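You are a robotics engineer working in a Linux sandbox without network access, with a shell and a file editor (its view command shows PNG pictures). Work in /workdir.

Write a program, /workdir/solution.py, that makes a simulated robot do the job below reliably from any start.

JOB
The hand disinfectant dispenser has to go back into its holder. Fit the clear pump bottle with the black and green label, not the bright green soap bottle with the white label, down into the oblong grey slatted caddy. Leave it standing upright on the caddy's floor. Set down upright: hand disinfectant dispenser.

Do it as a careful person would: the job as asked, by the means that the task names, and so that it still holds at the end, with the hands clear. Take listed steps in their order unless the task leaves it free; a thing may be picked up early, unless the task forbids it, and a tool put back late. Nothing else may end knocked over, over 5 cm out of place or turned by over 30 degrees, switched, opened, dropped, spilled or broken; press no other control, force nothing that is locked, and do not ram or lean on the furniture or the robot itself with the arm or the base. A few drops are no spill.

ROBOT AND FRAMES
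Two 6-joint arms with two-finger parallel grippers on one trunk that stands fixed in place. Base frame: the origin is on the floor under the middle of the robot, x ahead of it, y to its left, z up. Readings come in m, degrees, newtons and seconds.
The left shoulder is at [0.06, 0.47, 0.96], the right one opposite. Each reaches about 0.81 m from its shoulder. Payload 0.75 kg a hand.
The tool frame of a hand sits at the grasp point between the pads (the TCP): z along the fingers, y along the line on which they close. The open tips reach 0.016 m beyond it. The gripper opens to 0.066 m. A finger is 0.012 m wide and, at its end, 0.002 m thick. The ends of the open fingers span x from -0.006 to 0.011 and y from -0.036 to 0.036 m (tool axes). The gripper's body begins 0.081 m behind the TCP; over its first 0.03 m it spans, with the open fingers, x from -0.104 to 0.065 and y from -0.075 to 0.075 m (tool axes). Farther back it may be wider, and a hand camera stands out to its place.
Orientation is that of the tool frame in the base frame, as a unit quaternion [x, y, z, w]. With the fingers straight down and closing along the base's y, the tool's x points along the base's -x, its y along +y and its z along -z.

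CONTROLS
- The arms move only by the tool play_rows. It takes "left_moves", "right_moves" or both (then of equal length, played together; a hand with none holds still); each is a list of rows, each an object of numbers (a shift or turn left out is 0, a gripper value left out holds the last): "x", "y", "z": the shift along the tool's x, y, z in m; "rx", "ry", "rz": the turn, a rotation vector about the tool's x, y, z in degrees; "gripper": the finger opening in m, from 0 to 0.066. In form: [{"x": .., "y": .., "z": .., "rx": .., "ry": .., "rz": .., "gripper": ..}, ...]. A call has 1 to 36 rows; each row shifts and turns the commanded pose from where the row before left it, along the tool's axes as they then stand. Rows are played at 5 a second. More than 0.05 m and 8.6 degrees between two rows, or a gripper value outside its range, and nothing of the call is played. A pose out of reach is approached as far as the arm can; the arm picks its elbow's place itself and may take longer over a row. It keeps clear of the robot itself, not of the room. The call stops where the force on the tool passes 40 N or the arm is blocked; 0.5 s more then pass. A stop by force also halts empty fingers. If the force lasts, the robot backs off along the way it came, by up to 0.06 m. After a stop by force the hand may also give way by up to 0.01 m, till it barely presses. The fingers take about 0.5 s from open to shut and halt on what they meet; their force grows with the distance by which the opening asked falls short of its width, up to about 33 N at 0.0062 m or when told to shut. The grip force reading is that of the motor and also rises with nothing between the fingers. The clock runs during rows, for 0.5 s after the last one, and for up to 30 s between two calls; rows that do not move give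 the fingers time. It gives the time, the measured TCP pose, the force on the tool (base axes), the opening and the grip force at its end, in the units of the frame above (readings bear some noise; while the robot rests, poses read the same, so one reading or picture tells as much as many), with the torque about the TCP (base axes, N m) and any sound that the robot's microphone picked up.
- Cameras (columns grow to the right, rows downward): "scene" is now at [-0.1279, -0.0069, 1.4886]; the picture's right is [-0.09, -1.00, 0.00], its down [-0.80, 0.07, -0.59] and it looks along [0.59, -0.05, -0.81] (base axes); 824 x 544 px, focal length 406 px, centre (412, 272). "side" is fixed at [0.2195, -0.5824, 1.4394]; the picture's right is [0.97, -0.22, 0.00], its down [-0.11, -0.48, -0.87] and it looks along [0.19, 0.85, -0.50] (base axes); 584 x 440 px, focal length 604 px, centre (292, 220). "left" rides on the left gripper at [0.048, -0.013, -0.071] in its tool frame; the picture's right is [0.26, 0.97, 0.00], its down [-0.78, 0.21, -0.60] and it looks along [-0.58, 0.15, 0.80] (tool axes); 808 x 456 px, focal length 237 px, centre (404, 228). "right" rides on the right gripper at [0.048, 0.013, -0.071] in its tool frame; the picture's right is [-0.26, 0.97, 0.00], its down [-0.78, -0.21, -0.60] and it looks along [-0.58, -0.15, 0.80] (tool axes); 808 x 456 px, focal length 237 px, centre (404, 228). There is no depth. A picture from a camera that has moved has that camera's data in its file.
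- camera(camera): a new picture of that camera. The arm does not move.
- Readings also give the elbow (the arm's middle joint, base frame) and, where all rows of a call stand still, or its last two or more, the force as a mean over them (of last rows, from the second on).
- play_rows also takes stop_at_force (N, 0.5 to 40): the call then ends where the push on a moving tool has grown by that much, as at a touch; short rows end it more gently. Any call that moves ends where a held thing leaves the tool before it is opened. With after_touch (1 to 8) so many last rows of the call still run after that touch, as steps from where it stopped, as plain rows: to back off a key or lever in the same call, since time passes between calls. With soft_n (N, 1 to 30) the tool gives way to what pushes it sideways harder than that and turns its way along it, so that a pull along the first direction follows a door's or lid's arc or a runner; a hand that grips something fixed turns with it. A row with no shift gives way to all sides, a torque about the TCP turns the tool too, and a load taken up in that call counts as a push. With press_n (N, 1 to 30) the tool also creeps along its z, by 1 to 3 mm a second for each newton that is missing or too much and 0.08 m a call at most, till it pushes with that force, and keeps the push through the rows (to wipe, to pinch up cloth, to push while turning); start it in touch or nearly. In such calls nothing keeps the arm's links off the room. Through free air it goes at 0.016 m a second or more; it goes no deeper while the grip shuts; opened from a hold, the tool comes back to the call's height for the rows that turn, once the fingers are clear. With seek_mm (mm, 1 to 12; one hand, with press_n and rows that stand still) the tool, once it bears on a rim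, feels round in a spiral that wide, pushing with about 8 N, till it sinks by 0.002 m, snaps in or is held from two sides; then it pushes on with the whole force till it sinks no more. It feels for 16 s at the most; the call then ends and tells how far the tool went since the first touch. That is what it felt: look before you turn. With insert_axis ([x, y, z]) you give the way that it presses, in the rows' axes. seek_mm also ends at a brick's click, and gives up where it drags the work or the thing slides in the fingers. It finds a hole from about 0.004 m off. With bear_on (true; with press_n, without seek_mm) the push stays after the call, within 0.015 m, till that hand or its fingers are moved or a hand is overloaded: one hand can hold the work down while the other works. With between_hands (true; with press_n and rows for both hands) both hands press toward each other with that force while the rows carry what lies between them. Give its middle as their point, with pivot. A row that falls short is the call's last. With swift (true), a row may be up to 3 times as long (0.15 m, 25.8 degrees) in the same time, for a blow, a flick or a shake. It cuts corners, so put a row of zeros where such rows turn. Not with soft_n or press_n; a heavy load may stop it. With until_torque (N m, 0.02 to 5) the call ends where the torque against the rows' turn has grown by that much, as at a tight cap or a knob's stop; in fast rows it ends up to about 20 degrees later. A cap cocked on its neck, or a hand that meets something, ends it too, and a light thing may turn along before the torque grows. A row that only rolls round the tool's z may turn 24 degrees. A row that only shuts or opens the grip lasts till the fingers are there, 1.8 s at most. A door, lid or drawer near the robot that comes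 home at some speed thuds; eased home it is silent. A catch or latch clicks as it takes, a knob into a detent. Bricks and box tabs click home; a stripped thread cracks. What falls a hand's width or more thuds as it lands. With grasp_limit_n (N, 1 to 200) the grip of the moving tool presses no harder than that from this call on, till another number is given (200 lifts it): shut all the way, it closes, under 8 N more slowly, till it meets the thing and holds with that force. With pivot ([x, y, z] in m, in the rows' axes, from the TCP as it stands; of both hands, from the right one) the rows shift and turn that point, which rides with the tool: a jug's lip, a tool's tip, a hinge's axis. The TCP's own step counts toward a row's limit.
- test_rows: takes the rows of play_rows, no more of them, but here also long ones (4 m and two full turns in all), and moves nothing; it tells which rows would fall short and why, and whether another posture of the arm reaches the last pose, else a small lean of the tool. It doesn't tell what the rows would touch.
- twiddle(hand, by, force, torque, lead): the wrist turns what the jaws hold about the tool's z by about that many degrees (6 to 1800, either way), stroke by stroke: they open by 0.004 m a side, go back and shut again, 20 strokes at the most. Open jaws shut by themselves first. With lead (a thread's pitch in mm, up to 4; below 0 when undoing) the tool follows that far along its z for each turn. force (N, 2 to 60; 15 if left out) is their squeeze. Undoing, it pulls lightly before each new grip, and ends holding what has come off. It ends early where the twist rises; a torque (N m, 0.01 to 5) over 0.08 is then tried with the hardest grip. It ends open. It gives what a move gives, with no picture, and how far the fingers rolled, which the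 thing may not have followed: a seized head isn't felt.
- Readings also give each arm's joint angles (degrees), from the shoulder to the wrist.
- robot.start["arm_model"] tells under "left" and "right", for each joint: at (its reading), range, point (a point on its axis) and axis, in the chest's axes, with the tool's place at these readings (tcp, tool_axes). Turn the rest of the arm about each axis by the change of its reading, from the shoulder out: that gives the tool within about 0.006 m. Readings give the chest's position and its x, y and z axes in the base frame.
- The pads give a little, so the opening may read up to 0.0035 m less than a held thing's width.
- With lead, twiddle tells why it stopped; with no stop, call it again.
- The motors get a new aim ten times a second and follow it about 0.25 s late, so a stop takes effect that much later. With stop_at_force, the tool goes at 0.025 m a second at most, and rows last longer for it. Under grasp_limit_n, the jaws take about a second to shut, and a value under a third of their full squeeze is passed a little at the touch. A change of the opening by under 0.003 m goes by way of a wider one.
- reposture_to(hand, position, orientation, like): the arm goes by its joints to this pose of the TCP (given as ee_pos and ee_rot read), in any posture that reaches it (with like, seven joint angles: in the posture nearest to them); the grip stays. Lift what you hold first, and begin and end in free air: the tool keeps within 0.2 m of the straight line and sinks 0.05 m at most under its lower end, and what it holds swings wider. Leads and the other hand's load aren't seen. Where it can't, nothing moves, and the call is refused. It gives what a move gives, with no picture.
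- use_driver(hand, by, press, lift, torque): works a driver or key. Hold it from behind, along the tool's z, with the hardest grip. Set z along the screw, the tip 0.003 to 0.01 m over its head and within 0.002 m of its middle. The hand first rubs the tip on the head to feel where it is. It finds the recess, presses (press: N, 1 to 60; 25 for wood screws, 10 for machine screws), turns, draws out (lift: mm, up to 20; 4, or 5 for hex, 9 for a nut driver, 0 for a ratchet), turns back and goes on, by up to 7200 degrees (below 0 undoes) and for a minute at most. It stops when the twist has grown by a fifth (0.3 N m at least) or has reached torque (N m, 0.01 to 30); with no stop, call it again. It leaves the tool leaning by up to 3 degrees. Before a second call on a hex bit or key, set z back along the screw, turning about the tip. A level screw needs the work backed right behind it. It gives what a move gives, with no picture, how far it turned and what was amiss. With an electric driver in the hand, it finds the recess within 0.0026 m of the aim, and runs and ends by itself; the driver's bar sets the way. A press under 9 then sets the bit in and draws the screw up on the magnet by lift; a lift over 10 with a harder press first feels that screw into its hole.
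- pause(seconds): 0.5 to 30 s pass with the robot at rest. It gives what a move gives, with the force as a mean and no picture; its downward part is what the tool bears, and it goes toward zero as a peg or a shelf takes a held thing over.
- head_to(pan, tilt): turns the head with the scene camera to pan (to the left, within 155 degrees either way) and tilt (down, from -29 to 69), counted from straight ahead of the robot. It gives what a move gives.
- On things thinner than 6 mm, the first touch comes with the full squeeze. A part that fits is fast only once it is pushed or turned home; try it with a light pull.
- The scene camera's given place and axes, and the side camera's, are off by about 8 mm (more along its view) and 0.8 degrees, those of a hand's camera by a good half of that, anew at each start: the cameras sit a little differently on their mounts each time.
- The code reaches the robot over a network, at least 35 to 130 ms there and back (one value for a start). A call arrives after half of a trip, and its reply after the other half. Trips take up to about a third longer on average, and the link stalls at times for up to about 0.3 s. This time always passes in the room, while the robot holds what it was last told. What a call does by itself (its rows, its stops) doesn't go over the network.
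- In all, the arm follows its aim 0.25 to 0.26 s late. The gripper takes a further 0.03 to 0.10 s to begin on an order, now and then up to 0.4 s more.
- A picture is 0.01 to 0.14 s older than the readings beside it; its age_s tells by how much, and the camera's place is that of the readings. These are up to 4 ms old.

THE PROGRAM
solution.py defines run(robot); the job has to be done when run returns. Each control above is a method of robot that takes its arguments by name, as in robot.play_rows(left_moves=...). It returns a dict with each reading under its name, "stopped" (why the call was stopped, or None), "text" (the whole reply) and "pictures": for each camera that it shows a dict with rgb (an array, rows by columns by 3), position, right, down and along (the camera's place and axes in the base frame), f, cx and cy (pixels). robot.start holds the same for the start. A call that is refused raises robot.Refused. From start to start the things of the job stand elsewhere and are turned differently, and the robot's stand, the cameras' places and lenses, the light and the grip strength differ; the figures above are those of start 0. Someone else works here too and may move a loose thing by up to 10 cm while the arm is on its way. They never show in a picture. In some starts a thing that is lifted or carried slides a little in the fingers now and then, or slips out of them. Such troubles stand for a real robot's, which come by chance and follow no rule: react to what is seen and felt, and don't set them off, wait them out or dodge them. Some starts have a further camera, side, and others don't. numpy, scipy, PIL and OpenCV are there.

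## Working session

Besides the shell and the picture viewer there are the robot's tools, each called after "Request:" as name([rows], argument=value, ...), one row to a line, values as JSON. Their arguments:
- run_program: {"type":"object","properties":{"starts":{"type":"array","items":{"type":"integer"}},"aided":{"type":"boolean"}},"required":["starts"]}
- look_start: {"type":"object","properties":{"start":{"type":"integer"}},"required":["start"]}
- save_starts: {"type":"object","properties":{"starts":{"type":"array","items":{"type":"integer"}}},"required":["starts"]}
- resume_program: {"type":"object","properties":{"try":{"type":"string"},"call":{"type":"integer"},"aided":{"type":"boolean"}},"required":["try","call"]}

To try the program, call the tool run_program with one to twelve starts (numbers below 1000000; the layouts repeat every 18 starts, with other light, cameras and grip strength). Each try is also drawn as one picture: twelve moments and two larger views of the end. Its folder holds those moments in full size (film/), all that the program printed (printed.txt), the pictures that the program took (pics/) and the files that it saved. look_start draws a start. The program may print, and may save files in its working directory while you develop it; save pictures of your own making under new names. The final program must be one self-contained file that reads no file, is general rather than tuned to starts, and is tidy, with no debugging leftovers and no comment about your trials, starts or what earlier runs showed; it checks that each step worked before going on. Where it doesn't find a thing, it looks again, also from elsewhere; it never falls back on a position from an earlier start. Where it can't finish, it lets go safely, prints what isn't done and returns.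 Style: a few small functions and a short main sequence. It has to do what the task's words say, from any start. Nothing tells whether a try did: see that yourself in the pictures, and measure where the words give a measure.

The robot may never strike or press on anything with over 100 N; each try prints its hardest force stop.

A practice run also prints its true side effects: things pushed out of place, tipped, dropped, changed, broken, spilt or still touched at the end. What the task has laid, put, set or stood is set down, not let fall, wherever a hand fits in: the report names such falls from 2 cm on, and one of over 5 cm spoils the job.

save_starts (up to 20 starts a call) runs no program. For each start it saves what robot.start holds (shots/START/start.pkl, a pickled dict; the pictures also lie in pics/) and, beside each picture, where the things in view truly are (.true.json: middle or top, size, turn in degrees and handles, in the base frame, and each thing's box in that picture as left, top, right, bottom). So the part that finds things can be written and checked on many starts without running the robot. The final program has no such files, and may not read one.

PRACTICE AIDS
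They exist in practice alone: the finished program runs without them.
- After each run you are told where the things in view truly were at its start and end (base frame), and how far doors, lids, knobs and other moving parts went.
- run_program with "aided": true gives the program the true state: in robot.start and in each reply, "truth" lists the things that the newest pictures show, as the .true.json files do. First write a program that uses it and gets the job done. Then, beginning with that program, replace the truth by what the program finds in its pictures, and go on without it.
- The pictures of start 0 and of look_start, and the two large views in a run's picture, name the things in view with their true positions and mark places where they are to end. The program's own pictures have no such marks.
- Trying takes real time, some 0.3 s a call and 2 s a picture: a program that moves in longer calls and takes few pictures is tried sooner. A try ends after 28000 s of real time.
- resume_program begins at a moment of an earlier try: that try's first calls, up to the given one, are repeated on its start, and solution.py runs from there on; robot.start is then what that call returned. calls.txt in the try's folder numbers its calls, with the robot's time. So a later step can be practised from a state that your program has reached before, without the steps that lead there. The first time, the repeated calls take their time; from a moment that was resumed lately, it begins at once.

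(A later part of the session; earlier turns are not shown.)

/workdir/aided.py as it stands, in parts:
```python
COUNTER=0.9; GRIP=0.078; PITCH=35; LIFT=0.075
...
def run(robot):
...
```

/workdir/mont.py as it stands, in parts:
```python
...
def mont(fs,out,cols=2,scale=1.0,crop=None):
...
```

```bash
cd /workdir; for s in 2 5; do echo == $s; sed -n 5,50p runs/003_start$s/say.txt | sed 's/ q \[[^]]*\]//; s/  */ /g' | cut -c1-150 | head -34; done; echo == 3;  grep -v '^left\|^right' runs/003_start3/say.txt | sed 's/caddy.*//'| head -12
```

```text
== 2
 PIC 0 scene survey true bottle [0.451, 0.117, 0.974] 38.0 0 [0.9, 1.047] caddy [0.46, -0.08, 0.926] -90.0
PLAN left 38.0 [ 0.46 -0.055] -85
left t 12.4 aim [0.356 0.089 1.128] err [1.5 3.4 4.3] [-0.2 -0.4 -0.2] F [-11.2, 25.4, -15.0] w 0.0659
 PIC 1 left above true bottle [0.451, 0.117, 0.974] 38.0 0 [0.9, 1.047] caddy [0.46, -0.08, 0.926] -90.0
left t 14.3 aim [0.392 0.071 1.008] err [ 1.7 -0. 7.8] [-0.7 -0.1 0.6] F [1.0, 0.6, 4.3] w 0.0659
 PIC 2 left pre true bottle [0.451, 0.117, 0.974] 38.0 0 [0.9, 1.047] caddy [0.46, -0.08, 0.926] -90.0
left t 16.5 aim [0.451 0.117 0.978] err [ -0.8 -2.2 -14.9] [ 1.2 1.2 -0.1] F [12.1, -22.6, -1.4] w 0.0659
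 PIC 3 left in true bottle [0.451, 0.117, 0.974] 38.0 0 [0.9, 1.047] caddy [0.46, -0.08, 0.926] -90.0
 PIC 4 left shut true bottle [0.454, 0.114, 0.974] 37.0 0 [0.9, 1.048] caddy [0.46, -0.08, 0.926] -90.0
left t 20.0 aim [0.451 0.117 1.053] err [ 1.2 -3.2 -20.3] [1.7 1.2 0. ] F [0.1, 0.3, -7.4] w 0.0397
left t 24.2 aim [ 0.46 -0.055 1.053] err [0.3 2.1 1.4] [ 0.2 -0.2 0.6] F [-19.1, 16.8, -5.5] w 0.0175
 PIC 5 scene over true bottle [0.458, -0.021, 0.979] -84.0 16 [0.898, 1.06] caddy [0.454, -0.148, 0.926] -88.0
 PIC 6 left over true bottle [0.458, -0.022, 0.979] -84.0 16 [0.898, 1.06] caddy [0.454, -0.148, 0.926] -88.0
left t 25.9 aim [ 0.46 -0.055 1.023] err [ 0.7 -1.8 31.5] [-2.9 -1.2 0.5] F [12.5, -12.0, 20.3] w 0.0177
 PIC 7 scene half true bottle [0.458, -0.024, 0.979] -84.0 17 [0.897, 1.06] caddy [0.454, -0.149, 0.926] -88.0
left t 27.1 aim [ 0.46 -0.055 1.013] err [ 0.3 -1.8 41.6] [-3.7 -1.7 0.6] F [12.5, -12.4, 25.4] w 0.0177
 PIC 8 scene down true bottle [0.457, -0.024, 0.979] -84.0 17 [0.897, 1.06] caddy [0.454, -0.149, 0.926] -88.0
left t 31.7 aim [0.453 0.023 1.095] err [ 1.6 1.8 -23.9] [-3.4 -0.8 0.4] F [17.3, -14.2, 0.2] w 0.0659
left t 32.7 aim [0.453 0.023 1.14 ] err [ 0.5 6.3 -31.8] [-2.8 -0.2 0.3] F [0.5, -1.7, -10.8] w 0.0659
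left t 36.2 aim [0.33 0.55 1.2 ] err [-14. 12.4 -56.4] [-5.3 -1.8 0.3] F [-4.4, -5.6, -12.2] w 0.0659
 PIC 9 scene survey true bottle [0.302, 0.527, 1.058] 44.0 17 [0.975, 1.141] caddy [0.454, -0.151, 0.926] -88.0
PLAN left -136.0 [0.334 0.04 ] 15
left t 40.9 aim [0.374 0.596 1.128] err [ -9.8 7.2 -54.6] [-5.6 -2.3 1.1] F [-16.0, -8.8, -8.8] w 0.0659
 PIC 10 left above true bottle [0.35, 0.631, 0.985] -88.0 13 [0.904, 1.067] caddy [0.454, -0.151, 0.926] -88.0
EXC moved
 PIC 11 scene lost true bottle [0.35, 0.631, 0.986] -88.0 13 [0.904, 1.067] caddy [0.454, -0.151, 0.926] -88.0
left t 43.1 aim [0.373 0.608 1.197] err [ -1.2 5.1 -104.4] [-5.3 -2.3 0.2] F [-16.3, -11.3, -11.5] w 0.0659
left t 43.9 aim [0.373 0.608 1.197] err [ -1. 5.3 -104.3] [-5.3 -2.3 0.2] F [-15.5, -10.3, -9.8] w 0.0659
left t 48.1 aim [0.33 0.55 1.2 ] err [ 0.9 8.3 -103.1] [-5.6 -1.9 0.2] F [8.0, 8.8, 5.5] w 0.0659
 PIC 12 scene survey true bottle [0.321, 0.518, 1.011] 44.0 19 [0.928, 1.095] caddy [0.454, -0.151, 0.926] -88.0
PLAN left 44.0 [0.334 0.04 ] 15
left t 50.3 aim [0.249 0.449 1.128] err [ 10.6 5.8 -75. ] [-5.5 -7.2 1.3] F [-1.2, 9.9, 23.8] w 0.0659
 PIC 13 left above true bottle [0.284, 0.421, 0.978] 85.0 16 [0.896, 1.061] caddy [0.454, -0.151, 0.926] -88.0
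EXC moved
== 5
 PIC 0 scene survey true bottle [0.321, 0.233, 0.974] -4.0 0 [0.9, 1.047] caddy [0.46, -0.08, 0.926] -90.0
PLAN left -4.0 [ 0.46 -0.055] -75
left t 11.8 aim [0.221 0.24 1.128] err [-2.9 5.6 0.3] [-0.4 -0.1 0.2] F [-0.3, 8.9, -9.3] w 0.0661
 PIC 1 left above true bottle [0.321, 0.233, 0.974] -4.0 0 [0.9, 1.047] caddy [0.46, -0.08, 0.926] -90.0
left t 13.5 aim [0.246 0.238 1.008] err [0.4 0.1 4.7] [-0.9 0.1 0.3] F [-0.4, 0.4, 7.0] w 0.0661
 PIC 2 left pre true bottle [0.321, 0.233, 0.974] -4.0 0 [0.9, 1.047] caddy [0.46, -0.08, 0.926] -90.0
left t 15.7 aim [0.321 0.233 0.978] err [-0.6 -0.9 6.3] [-1. -0.3 -0.1] F [-2.4, -2.2, 7.1] w 0.0661
 PIC 3 left in true bottle [0.321, 0.233, 0.974] -4.0 0 [0.9, 1.047] caddy [0.46, -0.08, 0.926] -90.0
 PIC 4 left shut true bottle [0.321, 0.232, 0.974] -5.0 0 [0.9, 1.048] caddy [0.46, -0.08, 0.926] -90.0
left t 19.6 aim [0.321 0.233 1.053] err [-1. 0.7 -9.7] [ 1. 0.7 -0.1] F [3.3, -3.1, -10.4] w 0.0336
left t 23.4 aim [ 0.46 -0.055 1.053] err [-1.9 1.6 -3. ] [0.7 0.1 0.1] F [-17.1, 14.6, -6.7] w 0.0336
 PIC 5 scene over true bottle [0.463, -0.059, 0.992] -78.0 3 [0.916, 1.068] caddy [0.497, -0.197, 0.926] -92.0
 PIC 6 left over true bottle [0.463, -0.059, 0.992] -78.0 3 [0.916, 1.068] caddy [0.497, -0.197, 0.926] -92.0
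left t 25.1 aim [ 0.46 -0.055 1.023] err [-0.6 -1.3 10.4] [-0.8 -0.3 0.2] F [8.7, -8.7, 10.2] w 0.0336
 PIC 7 scene half true bottle [0.465, -0.061, 0.975] -78.0 3 [0.899, 1.051] caddy [0.496, -0.205, 0.926] -92.0
left t 26.3 aim [ 0.46 -0.055 1.013] err [ 0.3 -2.8 19.9] [-1.9 -0.4 0.6] F [13.5, -10.9, 15.8] w 0.0336
 PIC 8 scene down true bottle [0.465, -0.062, 0.975] -78.0 2 [0.899, 1.05] caddy [0.496, -0.205, 0.926] -92.0
left t 29.5 aim [0.439 0.021 1.06 ] err [ 2.9 -4.1 -15.1] [1.1 1. 0.1] F [13.6, -14.0, 0.4] w 0.0661
left t 30.7 aim [0.439 0.021 1.14 ] err [ 3.8 -4.5 -20.3] [ 1.4 1.6 -0. ] F [-1.9, -0.8, -8.2] w 0.0661
left t 34.3 aim [0.33 0.55 1.2 ] err [-2.9 1.3 -2.3] [-0.8 -0.3 -0. ] F [-5.6, -2.5, -12.6] w 0.0661
 PIC 9 scene survey true bottle [0.466, -0.063, 0.974] -81.0 0 [0.9, 1.047] caddy [0.496, -0.205, 0.926] -92.0
PLAN right 99.0 [ 0.496 -0.193] 90
right t 38.0 aim [ 0.482 -0.162 1.128] err [-0.6 -3.9 1.6] [ 0.7 0.3 -0.9] F [-22.3, -11.1, -14.5] w 0.0661
 PIC 10 right above true bottle [0.466, -0.063, 0.974] -81.0 0 [0.9, 1.047] caddy [0.496, -0.205, 0.926] -92.0
right t 40.0 aim [ 0.478 -0.137 1.008] err [-0.6 0.8 1.4] [-0.1 0.4 0.3] F [9.3, 4.0, 4.8] w 0.0661
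 PIC 11 right pre true bottle [0.466, -0.063, 0.974] -81.0 0 [0.9, 1.047] caddy [0.496, -0.205, 0.926] -92.0
right t 42.2 aim [ 0.466 -0.063 0.978] err [-1.9 -2.9 0.7] [-0.1 0.5 -0. ] F [-16.8, -10.3, -0.4] w 0.0661
 PIC 12 right in true bottle [0.466, -0.063, 0.974] -81.0 0 [0.9, 1.047] caddy [0.496, -0.205, 0.926] -92.0
 PIC 13 right shut true bottle [0.46, -0.064, 0.974] -81.0 1 [0.9, 1.048] caddy [0.496, -0.205, 0.926] -92.0
right t 46.0 aim [ 0.466 -0.063 1.053] err [ 2.3 -0.2 -23.1] [-0.9 2.7 -0.1] F [-2.7, -0.4, -10.0] w 0.0473
right t 48.0 aim [ 0.496 -0.193 1.053] err [ 2.4 0.2 -15.5] [-0.2 1.6 0. ] F [19.9, 5.5, -0.2] w 0.0473
 PIC 14 scene over true bottle [0.495, -0.191, 1.033] -91.0 1 [0.958, 1.107] caddy [0.496, -0.205, 0.926] -92.0
 PIC 15 right over true bottle [0.495, -0.191, 1.032] -91.0 1 [0.958, 1.107] caddy [0.496, -0.205, 0.926] -92.0
right t 49.7 aim [ 0.496 -0.193 1.023] err [-0.3 -0.8 -2.6] [0.2 0.5 0.3] F [10.6, 1.9, 2.3] w 0.0473
== 3
   PIC 0 scene survey true bottle [0.537, 0.083, 0.974] 44.0 0 [0.9, 1.047] 
PLAN left 44.0 [0.39 0.04] 15
   PIC 1 left above true bottle [0.537, 0.083, 0.974] 44.0 0 [0.9, 1.047] 
   PIC 2 left pre true bottle [0.537, 0.083, 0.974] 44.0 0 [0.9, 1.047] 
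   PIC 3 left in true bottle [0.584, 0.106, 0.974] 40.0 0 [0.9, 1.048] 
   PIC 4 left shut true bottle [0.584, 0.106, 0.974] 40.0 0 [0.9, 1.047] 
   PIC 5 scene over true bottle [0.584, 0.106, 0.974] 40.0 0 [0.9, 1.047] 
   PIC 6 left over true bottle [0.584, 0.106, 0.974] 40.0 0 [0.9, 1.047] 
   PIC 7 scene half true bottle [0.584, 0.106, 0.974] 40.0 0 [0.9, 1.047] 
   PIC 8 scene down true bottle [0.584, 0.106, 0.974] 40.0 0 [0.9, 1.047] 
   PIC 9 scene survey true bottle [0.584, 0.106, 0.974] 40.0 0 [0.9, 1.047] 
PLAN left 40.0 [0.39 0.04] 15
```

View /workdir/runs/003_start5/film.png

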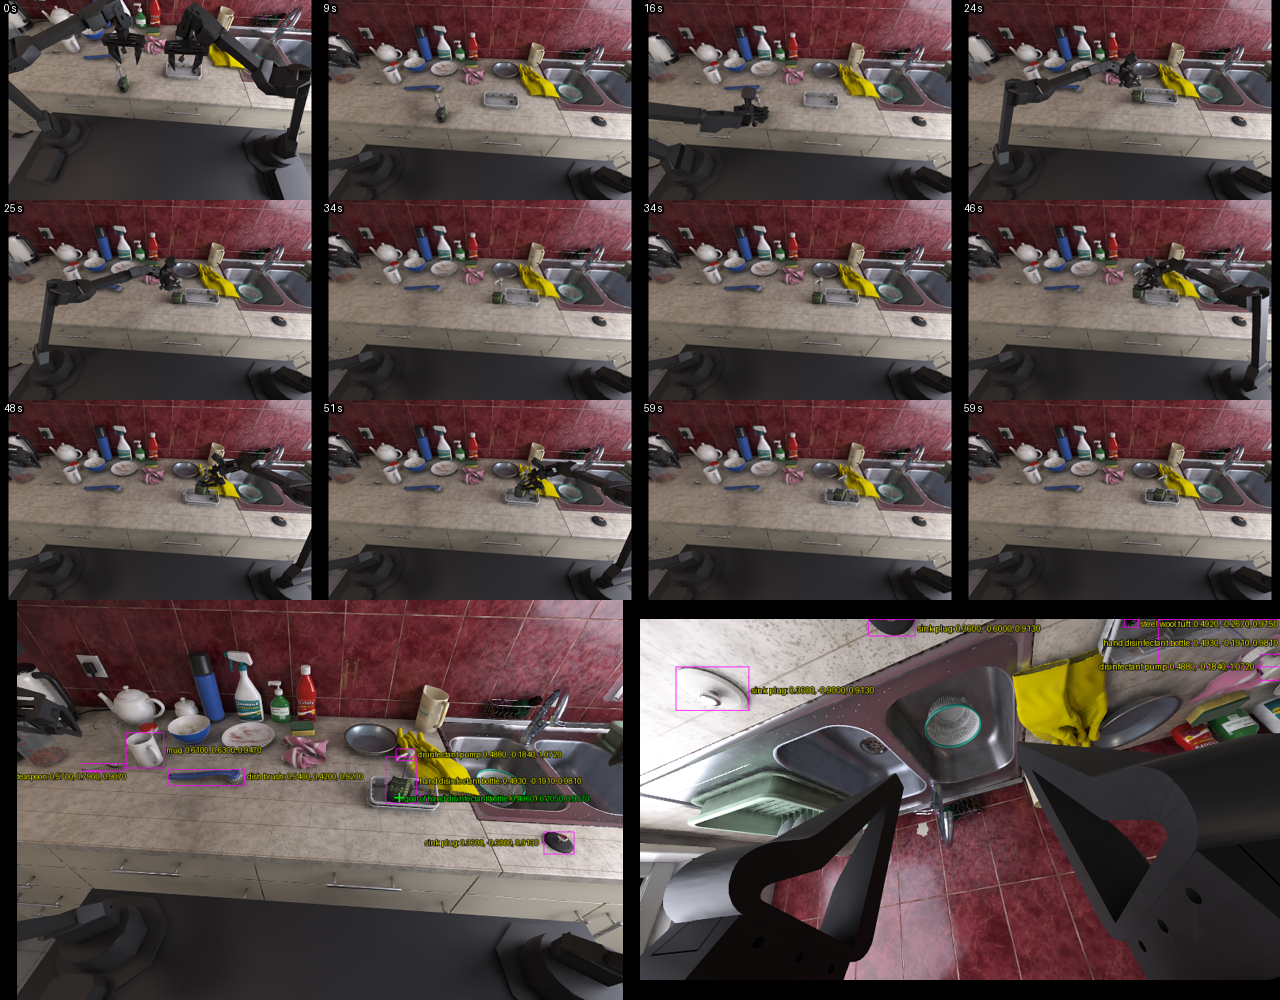

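```bash
cd /workdir; cat > hold.py <<'E'
import pickle,glob,sys,numpy as np
np.set_printoptions(suppress=True,linewidth=200)
for d in sorted(glob.glob(f'runs/{sys.argv[1]}_*'),key=lambda s:int(s.split('start')[1])):
    L=pickle.load(open(d+'/log.pkl','rb')); out=d[5:]; h=None
    for e in L:
        if e['tag']=='in': h=e['cam']
        if (e['tag'] in('in','shut')) or (e['tag'] in('over','down') and e['cam']=='scene'):
            s=e['state']; b=e['truth']['hand disinfectant bottle']; top=np.array(e['truth']['disinfectant pump']['handles'][0]); c=np.array(b['centre'])
            foot=c-(top-c)*0.074/0.099
            from scipy.spatial.transform import Rotation as Rot
            y=Rot.from_quat(s[h+'_ee_rot']).apply([0,1,0]); u=np.array([y[1],-y[0],0]); v=foot-s[h+'_ee_pos']
            out+=f" |{e['tag']} {v@u*1000:.0f},{v@y*1000:.0f},{v[2]*1000:.0f} t{b['tilt']}"+(f" w{s[h+'_width']*1000:.1f}" if e['tag'] in('shut','over') else '')+(f" g{s[h+'_gripper_force']:.0f}" if e['tag']=='shut' else '')
            if e['tag']=='down': print(out); out='     '
E
python3 hold.py 003; sed -n 5,50p runs/003_start1/say.txt | sed 's/ q \[[^]]*\]//; s/  */ /g' | grep -v PIC| cut -c1-150
```

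```text
003_start1 |in 2,2,-79 t0 |shut 2,0,-80 t0 w46.9 g33 |over -3,3,-85 t2 w46.9 |down -0,5,-84 t1
003_start2 |in 2,-1,-63 t0 |shut 2,-6,-64 t0 w47.3 g29 |over -52,2,-146 t16 w17.5 |down -55,-2,-147 t17
003_start3 |in 46,-49,-73 t0 |shut 45,-49,-69 t0 w0.0 g16 |over 203,5,-125 t0 w0.0 |down 205,10,-86 t0
      |in 49,-35,-74 t0 |shut 47,-35,-73 t0 w0.0 g17 |over 246,24,-125 t0 w0.0 |down 246,28,-29 t0
      |in 10,-72,-70 t0 |shut 10,-73,-65 t0 w0.0 g16 |over 263,20,-126 t0 w0.0 |down 265,23,-90 t0
      |in 22,-66,-75 t0 |shut 21,-66,-69 t0 w0.0 g17 |over 284,19,-126 t0 w0.0 |down 285,20,-78 t0
003_start5 |in 1,2,-84 t0 |shut -0,1,-84 t0 w47.3 g33 |over 10,5,-132 t3 w33.6 |down 8,5,-131 t2
      |in 3,-3,-79 t0 |shut 2,3,-79 t1 w47.3 g33 |over 1,2,-79 t1 w47.3 |down 4,3,-79 t1
003_start6 |in 3,1,-79 t0 |shut 3,-2,-79 t1 w47.2 g33 |over -3,-2,-90 t2 w47.0 |down -0,-4,-89 t1
003_start7 |in 13,-7,-80 t0 |shut 13,-12,-81 t2 w45.4 g33 |over 24,-0,-88 t7 w45.4 |down 26,-3,-88 t6
003_start8 |in 2,-2,-80 t0 |shut 1,-3,-80 t1 w47.3 g25 |over 1,-1,-85 t2 w47.3 |down 1,-3,-85 t1
003_start9 |in 7,4,-80 t0 |shut 7,12,-80 t0 w46.4 g30 |over 18,-9,-77 t4 w46.6 |down 15,-8,-79 t4
003_start12 |in 2,-0,-78 t0 |shut 1,-1,-78 t1 w47.2 g33 |over 3,-1,-80 t3 w47.2 |down 1,-2,-80 t1
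003_start15 |in 2,0,-82 t0 |shut 1,1,-82 t0 w46.5 g33 |over -9,-4,-87 t3 w46.5 |down -5,-4,-86 t1
003_start16 |in 5,-4,-69 t0 |shut 4,-2,-69 t0 w47.3 g22 |over 3,1,-69 t1 w47.3 |down 4,1,-70 t0
003_start17 |in 5,2,-73 t0 |shut 4,4,-73 t0 w47.5 g33 |over 7,2,-82 t2 w47.5 |down 9,4,-82 t1
      |in 4,0,-81 t0 |shut 1,7,-81 t0 w47.3 g33 |over 7,-2,-86 t1 w47.3 |down 7,-1,-87 t2
PLAN right 25.0 [ 0.51 -0.118] 90
right t 12.1 aim [ 0.283 -0.044 1.128] err [ 0.8 -3. 2. ] [-0.2 -0.3 -0.5] F [-3.9, -15.5, -10.5] w 0.066
right t 13.7 aim [ 0.306 -0.034 1.008] err [ 1.8 -0.3 6.8] [ 0.5 -0.1 -0.6] F [0.7, 2.8, 6.3] w 0.066
right t 15.7 aim [ 0.374 -0.002 0.978] err [-1.2 -3.1 1.2] [-0.2 0.5 -0.4] F [-7.8, -14.3, 0.0] w 0.066
right t 18.8 aim [ 0.374 -0.002 1.053] err [ 0.9 1.3 -25. ] [-2.3 1.1 -0.1] F [0.4, 0.9, -11.5] w 0.0469
right t 21.4 aim [ 0.51 -0.118 1.053] err [-1.1 -1.7 -2.3] [-0.2 0.5 -0.1] F [-19.6, -6.8, -6.8] w 0.0469
right t 22.9 aim [ 0.51 -0.118 1.023] err [ 0.3 -0.9 3.7] [-0.2 0. 0.1] F [3.4, 1.5, 4.3] w 0.0469
right t 23.9 aim [ 0.51 -0.118 1.013] err [ 0.8 -0.7 3.6] [-0.3 -0.1 0.1] F [3.3, 1.2, 5.5] w 0.0469
right t 24.9 aim [ 0.51 -0.118 1.003] err [ 0.4 -0.7 3.3] [-0.1 -0. 0.1] F [3.5, 0.9, 4.4] w 0.0469
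right t 25.8 aim [ 0.51 -0.118 0.993] err [ 0.2 -0.7 4.1] [-0.1 -0. 0.1] F [3.1, 1.3, 3.9] w 0.0469
right t 26.8 aim [ 0.51 -0.118 0.983] err [1.4 0. 8.6] [ 0.4 -0.3 0. ] F [3.6, 0.6, 7.2] w 0.0469
right t 27.7 aim [ 0.51 -0.118 0.973] err [ 2.1 1. 17.7] [ 1.4 -0.9 -0.1] F [5.2, -0.4, 12.5] w 0.0469
right t 31.5 aim [ 0.512 -0.197 1.031] err [ 2. 1.3 -16.9] [-0.2 2. -0.2] F [6.6, 2.8, -6.2] w 0.0657
right t 32.8 aim [ 0.512 -0.197 1.14 ] err [ 4.4 1. -16.5] [-0.1 2.1 -0.3] F [-1.7, -0.2, -8.0] w 0.0657
right t 35.8 aim [ 0.33 -0.55 1.2 ] err [ 1.8 -0.3 -9.2] [1.7 1.2 0.2] F [1.8, 0.4, -8.4] w 0.0657
```

```bash
cd /workdir; cat > data.py <<'E'
import pickle,glob,numpy as np
np.set_printoptions(suppress=True,linewidth=200,precision=3)
def load(pat,tags=None,cam=None):
    for d in sorted(glob.glob(f'runs/{pat}*'),key=lambda s:(s.split('_')[0],int(s.split('start')[1].split('_')[0]))):
        try: L=pickle.load(open(d+'/log.pkl','rb'))
        except Exception: continue
        for i,e in enumerate(L):
            if (tags is None or e['tag'] in tags) and (cam is None or (e['cam']=='scene')==(cam=='scene')):
                e['id']=f"{d[5:].replace('_start','/')}#{i}"; yield e
def tb(e):
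    b=e['truth']['hand disinfectant bottle']; top=np.array(e['truth']['disinfectant pump']['handles'][0]); c=np.array(b['centre'])
    if b['tilt']==0: return np.array([*c[:2],b['foot_top_z'][0],b['yaw']])
    return np.array([*(c-(top-c)*0.074/0.099),b['yaw']])
def tc(e):
    c=e['truth']['sink caddy_top']; return np.array([*c['top'][:2],0.9,c['yaw']])
E
cat > t1.py <<'E'
from data import *; from mont import *; import cv2
ims=[]
for e in load('003',['survey']):
    if not e['id'].endswith('#0'): continue
    p=e['pic']
    X,Y=np.meshgrid(np.arange(0.85,0.15,-0.0025),np.arange(0.55,-0.5,-0.0025),indexing='ij')
    P=np.stack([X,Y,X*0+0.9],-1)-p['position']
    d=P@p['along']; u=p['cx']+p['f']*(P@p['right'])/d-.5; v=p['cy']+p['f']*(P@p['down'])/d-.5
    ims.append(Image.fromarray(cv2.remap(p['rgb'],u.astype('f4'),v.astype('f4'),cv2.INTER_LINEAR)))
mont(ims,'/tmp/a.png',4)
ims=[]
for e in load('003',['pre']):
    if e['id'].endswith('#2'): ims.append(Image.fromarray(e['pic']['rgb'][:280,230:590][::-1,::-1]))
mont(ims,'/tmp/b.png',4)
E
python3 t1.py
```

```text
(no output)
```

View /tmp/a.png

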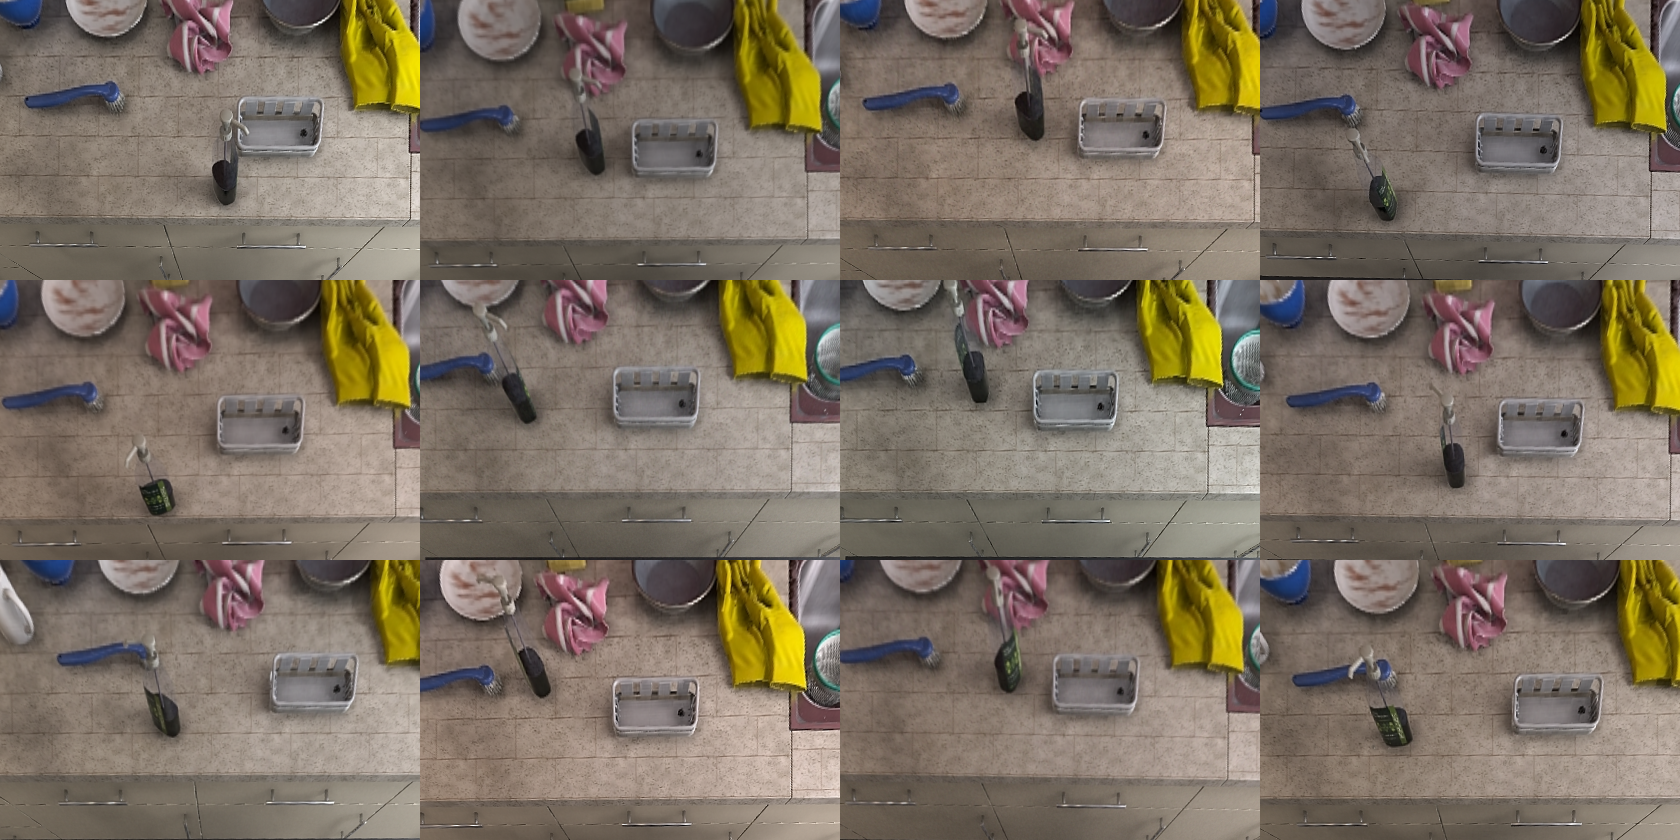

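View /tmp/b.png

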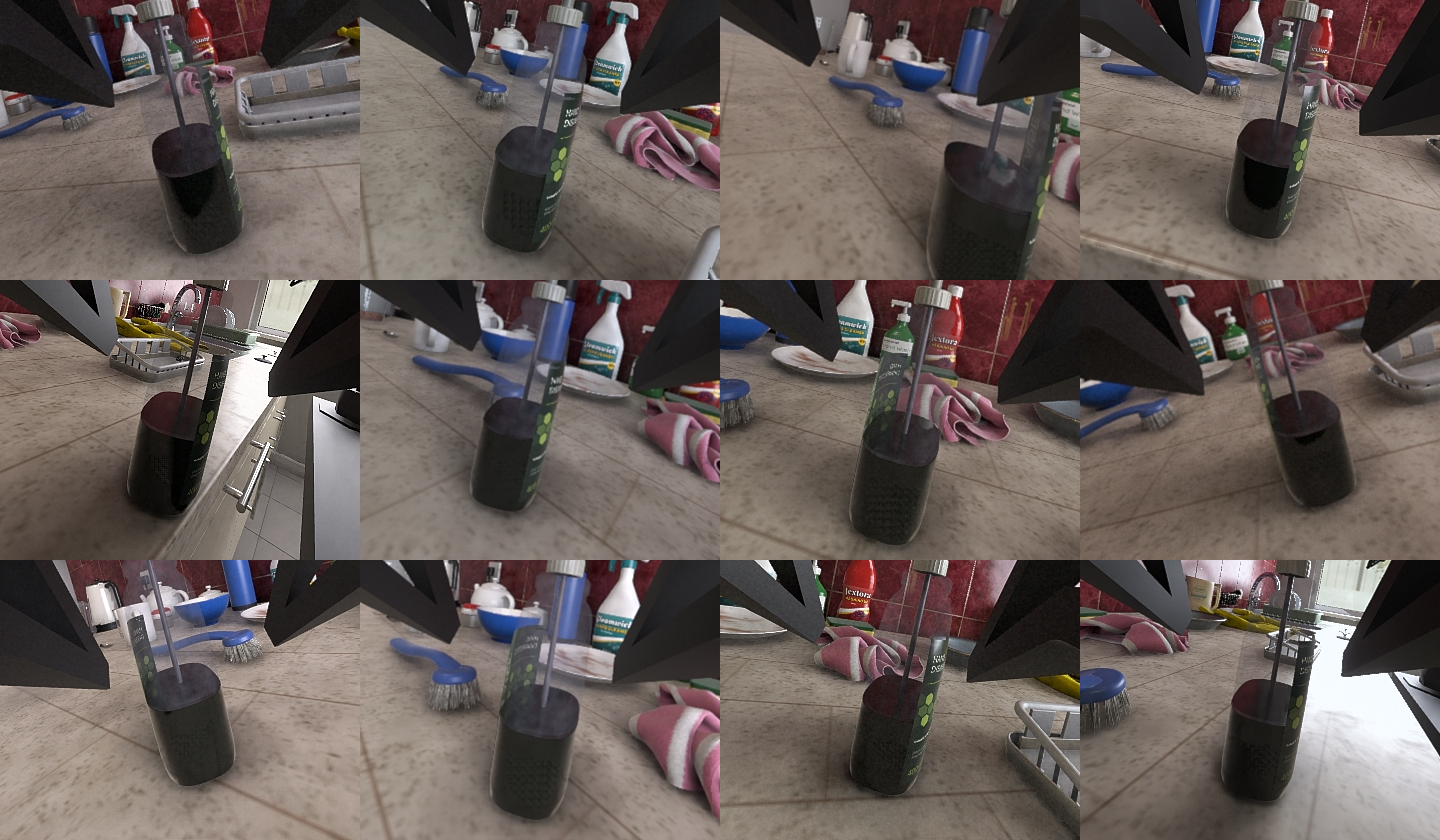

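```bash
cd /workdir; cat > vis.py <<'E'
import numpy as np, cv2
from scipy.optimize import minimize
from scipy.spatial.transform import Rotation
UP=np.array([0,0,1.0])
S=dict(a=0.0345,b=0.023,n=2.7,h=0.046,z0=0.002,z1=0.008,inset=0.88,lw=0.027,lt=0.080)
def ring(t,a,b,z):
    c,s=np.cos(t),np.sin(t); e=2/S['n']
    return np.stack([a*np.sign(c)*abs(c)**e,b*np.sign(s)*abs(s)**e,np.full_like(t,z)],-1)
def bottle_parts():
    t=np.linspace(0,2*np.pi,28,endpoint=False); a,b=S['a'],S['b']
    liquid=np.concatenate([ring(t,a*S['inset'],b*S['inset'],S['z0']),ring(t,a,b,S['z1']),ring(t,a,b,S['h'])])
    x=np.linspace(-S['lw'],S['lw'],5); y=-(b+0.001)*(1-abs(x/(a+0.001))**S['n'])**(1/S['n'])
    return [liquid]+[np.array([[x[j],y[j],z] for j in (i,i+1) for z in (0.01,S['lt'])]) for i in range(4)]
class View:
    def __init__(s,p):
        s.rgb=p['rgb'].astype('f4'); s.pos=np.array(p['position']); s.axes=np.array([p['right'],p['down'],p['along']]); s.f=p['f']; s.c=np.array([p['cx'],p['cy']])-.5
        s.grey=s.rgb[...,[0,2]].mean(-1)
    def project(s,P):
        q=(P-s.pos)@s.axes.T
        return s.c+s.f*q[...,:2]/np.maximum(q[...,2:],0.01)
def place(parts,q):
    R=Rotation.from_euler('ZX',[q[3],q[4]],degrees=True).as_matrix()
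    return [p@R.T+q[:3] for p in parts]
class Outline:
    def __init__(s,v,parts,margin,blur,zoom):
        px=v.project(np.concatenate(parts)); s.v=v; s.zoom=zoom
        s.lo=px.min(0)-margin; size=((px.max(0)+margin-s.lo)*zoom).astype(int)
        g=cv2.warpAffine(v.grey,np.c_[np.eye(2),-s.lo]*zoom,tuple(size),flags=cv2.INTER_CUBIC,borderMode=cv2.BORDER_REPLICATE)
        bg=np.percentile(g,60); s.g=g
        tone=np.log(np.clip(g/bg,0.4,0.85))
        b=blur*zoom
        s.field=cv2.Laplacian(cv2.GaussianBlur(tone,(0,0),b),-1)*b
    def mask(s,parts):
        m=np.zeros(s.field.shape,'u1')
        for p in parts:
            cv2.fillConvexPoly(m,cv2.convexHull(np.round((s.v.project(p)-s.lo)*s.zoom*16).astype('i4')),1,shift=4)
        return m
    def score(s,parts):
        m=s.mask(parts); return cv2.mean(s.field,m)[0]*cv2.countNonZero(m)**.5
def refine(f,q,steps,n=150):
    steps=np.array(steps,float); k=np.flatnonzero(steps); M=np.diag(steps)[k]
    r=minimize(lambda u:-f(q+u@M),np.zeros(len(k)),method='Nelder-Mead',options=dict(initial_simplex=np.vstack([np.zeros(len(k)),np.eye(len(k))]),xatol=0.03,fatol=1,maxfev=n))
    return -r.fun,q+r.x@M
def overlay(o,parts,size=260):
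    from PIL import Image
    m=o.mask(parts); im=cv2.warpAffine(o.v.rgb,np.c_[np.eye(2),-o.lo]*o.zoom,m.shape[::-1]).astype('u1')
    k=size/max(m.shape); im=cv2.resize(im,None,fx=k,fy=k); m=cv2.resize(m*255,None,fx=k,fy=k)>127
    cs,_=cv2.findContours(m.astype('u1'),cv2.RETR_LIST,cv2.CHAIN_APPROX_NONE)
    for c in cs: im[c[::2,0,1],c[::2,0,0]]=(0,255,255)
    return Image.fromarray(im)
E
cat > t2.py <<'E'
from data import *; from mont import *; from vis import *
E=[e for e in load('003',['pre','above']) if e['id'][-2:] in('#1','#2') and '/3#' not in e['id']]
B=bottle_parts(); Q=[];O=[]
for e in E:
    v=View(e['pic']); q=np.r_[tb(e),0]
    for blur,st in ((6,0.01),(2.5,0.004),(1,0.002)):
        o=Outline(v,place(B,q),8+blur*6,blur,2 if blur<2 else 1); sc,q=refine(lambda q:o.score(place(B,q)),q,[st,st,st,0,2])
    Q.append(q);O.append(o)
keys=[k for k in S if k!='b']
for it in range(5):
    def f(p):
        S.update(zip(keys,p)); B=bottle_parts(); return np.mean([o.score(place(B,q)) for o,q in zip(O,Q)])
    sc,p=refine(f,np.array([S[k] for k in keys]),[0.001,0.2,0.002,0,0.002,0.05,0.002,0.003],200); f(p); print(sc,{k:round(float(x),4) for k,x in S.items()})
    B=bottle_parts()
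    Q=[refine(lambda q:o.score(place(B,q)),q,[.002,.002,.002,0,1])[1] for o,q in zip(O,Q)]
for e,q,o in zip(E,Q,O): print(e['id'],e['tag'],((q[:3]-tb(e)[:3])*1000).round(1),q[4].round(1),round(o.score(place(B,q)),2),'range err %.1f'%(1000*(np.linalg.norm(q[:3]-o.v.pos)-np.linalg.norm(tb(e)[:3]-o.v.pos))))
mont([overlay(o,place(B,q)) for o,q in zip(O,Q)],'/tmp/a.png',8)
E
time python3 t2.py
```

```text
0.4068046628962255 {'a': 0.0345, 'b': 0.023, 'n': 2.7, 'h': 0.046, 'z0': 0.002, 'z1': 0.008, 'inset': 0.88, 'lw': 0.027, 'lt': 0.08}
0.418281706673758 {'a': 0.0345, 'b': 0.023, 'n': 2.6961, 'h': 0.046, 'z0': 0.002, 'z1': 0.006, 'inset': 0.8771, 'lw': 0.027, 'lt': 0.0849}
0.4268754588328941 {'a': 0.0345, 'b': 0.023, 'n': 2.6976, 'h': 0.046, 'z0': 0.002, 'z1': 0.006, 'inset': 0.873, 'lw': 0.027, 'lt': 0.0849}
0.4293154412424689 {'a': 0.0345, 'b': 0.023, 'n': 2.6976, 'h': 0.046, 'z0': 0.002, 'z1': 0.006, 'inset': 0.873, 'lw': 0.027, 'lt': 0.0849}
0.4315288051346768 {'a': 0.0345, 'b': 0.023, 'n': 2.6976, 'h': 0.046, 'z0': 0.002, 'z1': 0.006, 'inset': 0.873, 'lw': 0.027, 'lt': 0.0849}
003/1#1 above [1.2 2.9 5.1] -2.3 0.4 range err -3.0
003/1#2 pre [-3.6 -5.9  5. ] -2.8 0.34 range err -7.3
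003/2#1 above [ 4.1  3.6 -8.5] -3.9 0.3 range err 10.1
003/2#2 pre [  5.8  11.6 -19.2] -3.9 0.33 range err 21.5
003/5#1 above [ 9.3 -2.5 -2.9] -2.4 0.48 range err 7.8
003/5#2 pre [ 15.8  -8.3 -13.4] -3.0 0.45 range err 20.7
003/6#1 above [-2.2 -7.2 15.8] -0.2 0.67 range err -9.5
003/6#2 pre [ 2.9  2.8 11.3] 1.3 0.65 range err -7.6
003/7#1 above [ 11.8  26.3 -39.6] -3.3 0.43 range err 46.6
003/7#2 pre [  2.8  21.8 -14.7] -2.0 0.37 range err 21.2
003/8#1 above [ 15.1  -4.5 -19.3] 1.0 0.35 range err 24.4
003/8#2 pre [  7.3   0.3 -17.1] 1.5 0.39 range err 16.5
003/9#1 above [  6.3 -36.4  -5.1] 3.5 0.48 range err 4.7
003/9#2 pre [ 19.4 -30.3   1.1] 2.7 0.43 range err 15.6
003/12#1 above [  1.7 -11.2   5.7] 1.7 0.51 range err -8.8
003/12#2 pre [ 0.7 -1.5 -9.2] 3.6 0.45 range err 4.7
003/15#1 above [ -3.6 -11.2   8.4] 1.1 0.37 range err -12.3
003/15#2 pre [  7.8   4.2 -25.8] 4.6 0.35 range err 22.8
003/16#1 above [10.5  9.7 -5.9] 0.5 0.5 range err 8.7
003/16#2 pre [ 0.9  9.6 -4.9] -1.1 0.28 range err 0.9
003/17#1 above [ 0.6  2.4 -5.2] -3.2 0.57 range err 3.2
003/17#2 pre [-4.9 14.1  3. ] -1.2 0.39 range err -13.7
real	0m4.931s
user	0m4.800s
sys	0m0.240s
```

View /tmp/a.png

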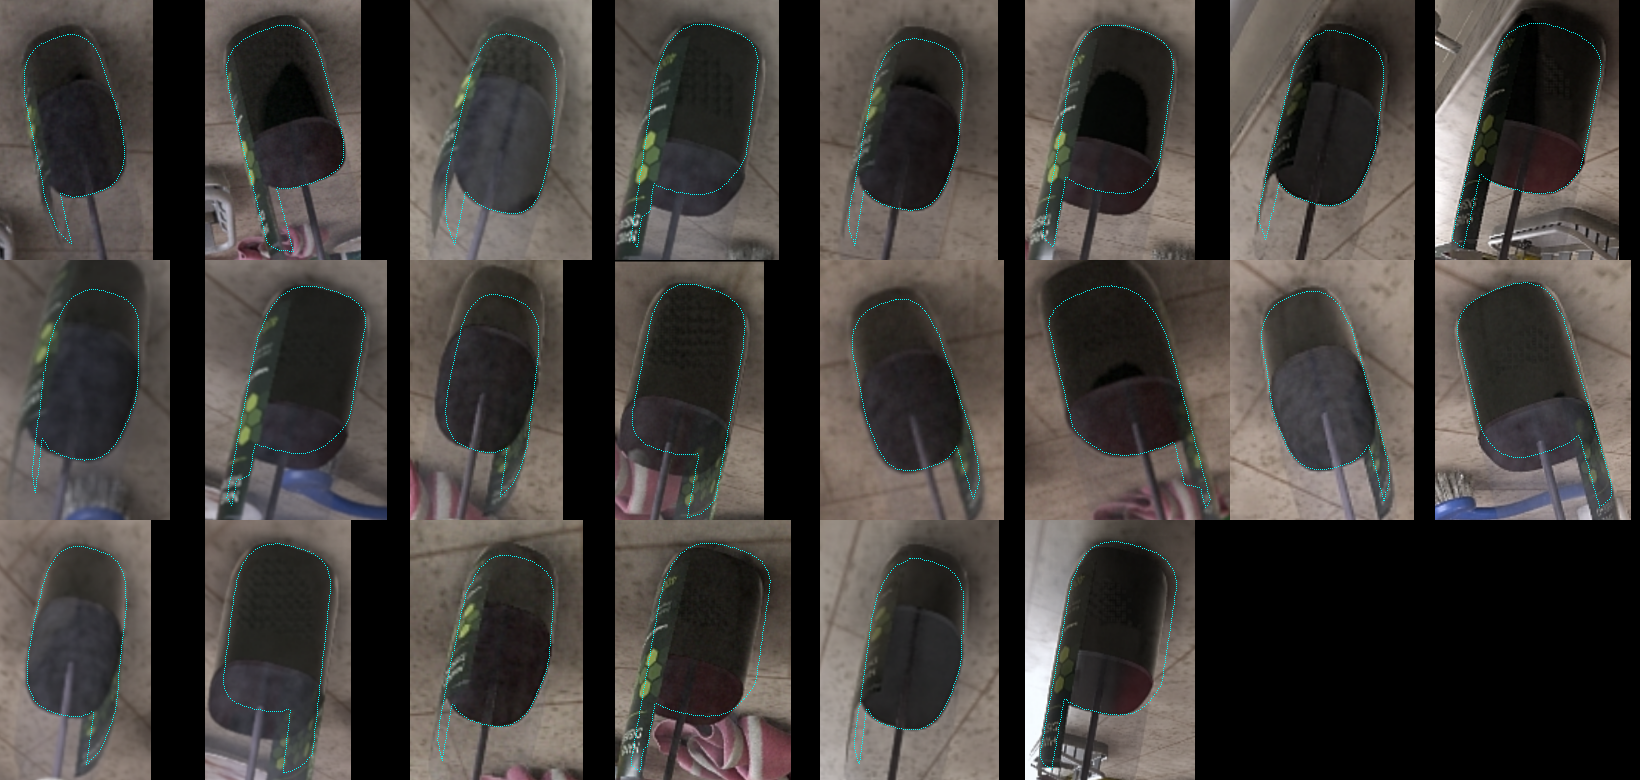

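```bash
cd /workdir; cat > vis.py <<'E'
import numpy as np, cv2
from scipy.optimize import least_squares
from scipy.ndimage import map_coordinates
from scipy.spatial.transform import Rotation
UP=np.array([0,0,1.0]); COUNTER=0.9
S=dict(a=0.0345,b=0.023,n=2.7,h=0.046,z0=0.001,z1=0.007,inset=0.88,lw=0.027,lt=0.084)
def ring(a,b,z,n):
    t=np.linspace(0,2*np.pi,40,endpoint=False)
    c,s=np.cos(t),np.sin(t); r=(abs(c)**n+abs(s)**n)**(-1/n)
    return np.stack([a*r*c,b*r*s,np.full_like(t,z)],-1)
def bottle_parts():
    a,b,n=S['a'],S['b'],S['n']
    liquid=np.concatenate([ring(a*S['inset'],b*S['inset'],S['z0'],n),ring(a,b,S['z1'],n),ring(a,b,S['h'],n)])
    x=np.linspace(-S['lw'],S['lw'],5); y=-(b+0.001)*(1-abs(x/(a+0.001))**n)**(1/n)
    return [liquid]+[np.array([[x[j],y[j],z] for j in (i,i+1) for z in (0.04,S['lt'])]) for i in range(4)]
def oblong(a,b,z,r):
    p=ring(r,r,z,2)[np.arange(40)%10>0]; p[:,:2]+=np.sign(p[:,:2])*[a-r,b-r]; return p
CADDY=[np.concatenate([oblong(0.1025,0.0515,0.947,0.018),oblong(0.1,0.049,0.916,0.018),oblong(0.094,0.043,0.9,0.018)])-COUNTER*UP]
class View:
    def __init__(s,p):
        s.rgb=p['rgb'].astype('f4'); s.pos=np.array(p['position']); s.axes=np.array([p['right'],p['down'],p['along']]); s.f=p['f']; s.c=np.array([p['cx'],p['cy']])-.5
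        s.soft=cv2.GaussianBlur(s.rgb,(0,0),0.8)
        s.dark=-np.log(s.soft[...,[0,2]].mean(-1)+30)/0.35
    def project(s,P):
        q=(P-s.pos)@s.axes.T
        return s.c+s.f*q[...,:2]/np.maximum(q[...,2:],0.01)
    def grey(s):
        t=np.log((s.soft[...,2]+10)/(s.soft[...,0]+10))
        g=np.stack(np.meshgrid(np.arange(0.32,0.6,0.01),np.arange(-0.3,0.4,0.01),[COUNTER]),-1)
        return np.clip((t-np.median(sample(t,s.project(g))))/0.12,0,1.2)
def sample(im,px): return map_coordinates(im,[px[...,1],px[...,0]],order=1,mode='nearest')
def place(P,q):
    return P@Rotation.from_euler('ZXY',q[3:],degrees=True).as_matrix().T+q[:3]
def outline(v,parts,q,n=90):
    px=[v.project(place(p,q)).astype('f4') for p in parts]
    hulls=[cv2.convexHull(p,returnPoints=False)[:,0] for p in px]
    gap=max(cv2.arcLength(p[h],True) for p,h in zip(px,hulls))/n
    X,N=[],[]
    for k,(part,p,h) in enumerate(zip(parts,px,hulls)):
        h=np.r_[h,h[0]]; d=np.diff(p[h],axis=0); L=np.linalg.norm(d,axis=1); run=np.r_[0,np.cumsum(L)]
        for t in np.arange(gap/2,run[-1],gap):
            i=np.searchsorted(run,t)-1; u=(t-run[i])/L[i]; nr=np.array([d[i,1],-d[i,0]])/L[i]; at=p[h[i]]+u*d[i]+0.5*nr
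            if not (3<at[0]<v.rgb.shape[1]-4 and 3<at[1]<v.rgb.shape[0]-4): continue
            if all(cv2.pointPolygonTest(o[g],tuple(map(float,at)),False)<0 for o,g in zip(px,hulls)):
                X.append(part[h[i]]*(1-u)+part[h[i+1]]*u); N.append(nr)
    return np.reshape(X,(-1,3)),np.reshape(N,(-1,2))
def contrast(im,px,N,d):
    return np.clip(sample(im,px-d*N)-sample(im,px+d*N),-0.3,1).mean(-1)
def search(v,im,parts,q,radius,step=0.005):
    X,N=outline(v,parts,q,40); r=np.arange(-radius,radius+1e-6,step)
    G=np.stack(np.meshgrid(r,r,[0]),-1).reshape(-1,1,3)
    d=v.f*step*0.9/np.linalg.norm(q[:3]-v.pos)
    sc=contrast(im,v.project(place(X,q)+G),N,d); k=sc.argmax()
    return sc[k],q+np.r_[G[k,0],0,0,0]
def fit(v,im,parts,q,sigma,reach=(0.008,0.006,0.004,0.003,0.003),prior=None):
    q0=(q if prior is None else prior).copy(); sigma=np.array(sigma,float); free=np.flatnonzero(sigma); M=np.diag(sigma)[free]; u=(q-q0)[free]/sigma[free]
    scale=v.f/np.linalg.norm(q[:3]-v.pos)
    for r in reach:
        X,N=outline(v,parts,q); px=v.project(place(X,q)); R=max(2.5,r*scale)
        t=np.arange(-R,R+.01,0.25); line=px[:,None]+t[:,None]*N[:,None]
        e=sample(im,line-N[:,None])-sample(im,line+N[:,None])
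        k=(e*(1-0.3*(t/R)**2)).argmax(1); st=e[np.arange(len(k)),k]
        w=np.clip(st/0.4,0,1)*(abs(t[k])<R-0.3); goal=px+t[k,None]*N; c=R/3
        def res(u):
            d=((v.project(place(X,q0+u@M))-goal)*N).sum(1)
            return np.r_[0.7*w*d/np.sqrt(1+(d/c)**2)**.75,u]
        u=least_squares(res,u,method='lm').x; q=q0+u@M
    X,N=outline(v,parts,q)
    return contrast(im,v.project(place(X,q)),N,max(1.5,0.003*scale)),q
def overlay(v,parts,q,size=260,q2=None,im=None):
    from PIL import Image
    X,N=outline(v,parts,q); px=v.project(place(X,q)); c=(px.min(0)+px.max(0))/2; k=size/(np.ptp(px,axis=0).max()*1.35)
    lo=c-size/2/k
    src=v.rgb if im is None else np.repeat(im[...,None],3,2)*200
    im=cv2.warpAffine(src,np.c_[np.eye(2),-lo]*k,(size,size),flags=cv2.INTER_CUBIC).clip(0,255).astype('u1')
    for p in (px-lo)*k: cv2.circle(im,tuple(int(round(x)) for x in p),1,(0,255,255),-1)
    return Image.fromarray(im)
E
cat > t2.py <<'E'
from data import *; from mont import *; from vis import *
E=[e for e in load('003',['pre','above']) if e['id'][-2:] in('#1','#2') and '/3#' not in e['id']]
B=bottle_parts(); ims=[]
for e in E:
    v=View(e['pic']); t=np.r_[tb(e),0,0]
    s0,q=search(v,v.dark,B,t+[0,0,0,6,0,0],0.06)
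    sc,q=fit(v,v.dark,B,q,[.03,.03,.012,8,3,2])
    print(e['id'],e['tag'],((q-t)[:3]*1000).round(1),(q-t)[3:].round(1),round(s0,2),round(sc,2),'range err %.1f'%(1000*(np.linalg.norm(q[:3]-v.pos)-np.linalg.norm(t[:3]-v.pos))))
    ims.append(overlay(v,B,q,200))
mont(ims,'/tmp/a.png',8)
E
time python3 t2.py
```

```text
003/1#1 above [-9.3  1.2 15.2] [-6.9  0.3 -0.1] 0.68 0.69 range err -17.2
003/1#2 pre [28.9  4.6 -7. ] [7.8 0.3 1.5] 0.72 0.52 range err 27.4
003/2#1 above [ 0.2  3.8 -5. ] [2.4 0.2 0.3] 0.56 0.57 range err 5.3
003/2#2 pre [-5.8  4.6 -3.8] [11.3 -0.5 -2. ] 0.78 0.82 range err 1.6
003/5#1 above [-1.6 -1.9  7.3] [-0.5 -1.3 -0.4] 0.63 0.52 range err -6.9
003/5#2 pre [ 4.8 -7.5  0.9] [ 3.8 -2.5 -4.5] 0.81 0.75 range err 3.5
003/6#1 above [-3.8 -3.3 19.3] [-0.8 -0.2 -0.8] 0.68 0.74 range err -14.8
003/6#2 pre [ 2.4  5.6 10.8] [ 8.  -0.  -2.9] 0.88 0.92 range err -9.6
003/7#1 above [-17.3   1.9   1.9] [ 2.6 -1.3 -0.1] 0.57 0.51 range err -8.8
003/7#2 pre [-4.8 18.5 -4.3] [13.2 -0.8 -2.6] 0.76 0.78 range err 8.7
003/8#1 above [-9.3 -7.1  7.1] [ 1.9  0.8 -0.5] 0.77 0.67 range err -11.1
003/8#2 pre [-6.8  0.7  0.2] [ 3.3 -1.8  3.3] 0.8 0.71 range err -5.3
003/9#1 above [ -6.7 -37.4   8.5] [3.3 2.9 0. ] 0.8 0.76 range err -13.8
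003/9#2 pre [  6.3 -29.7   4.2] [-7.6  2.3  4.2] 0.75 0.9 range err 3.1
003/12#1 above [ -0.9 -13.7   9.9] [2.6 1.3 0.4] 0.74 0.76 range err -14.4
003/12#2 pre [-3.  -5.7 -0.9] [-5.8  1.6  3.6] 0.92 0.91 range err -4.7
003/15#1 above [ -5.5 -14.1  12.6] [ 3.8  2.5 -0.3] 0.65 0.66 range err -17.6
003/15#2 pre [-8.4 -6.3 -2.6] [ 3.1 -0.3  4.4] 0.84 0.8 range err -6.8
003/16#1 above [ 0.7 12.3  3.6] [ 0.9  0.5 -0.5] 0.67 0.5 range err -4.9
003/16#2 pre [ 5.5  7.1 -3.7] [ 9.   0.5 -3. ] 0.7 0.68 range err 4.4
003/17#1 above [-1.3 13.   5. ] [ 1.8 -1.2 -0.3] 0.79 0.74 range err -11.2
003/17#2 pre [-5.1  4.3 -0.8] [ 6.4 -2.9 -1.5] 0.96 0.93 range err -3.9
real	0m2.640s
user	0m2.688s
sys	0m0.106s
```

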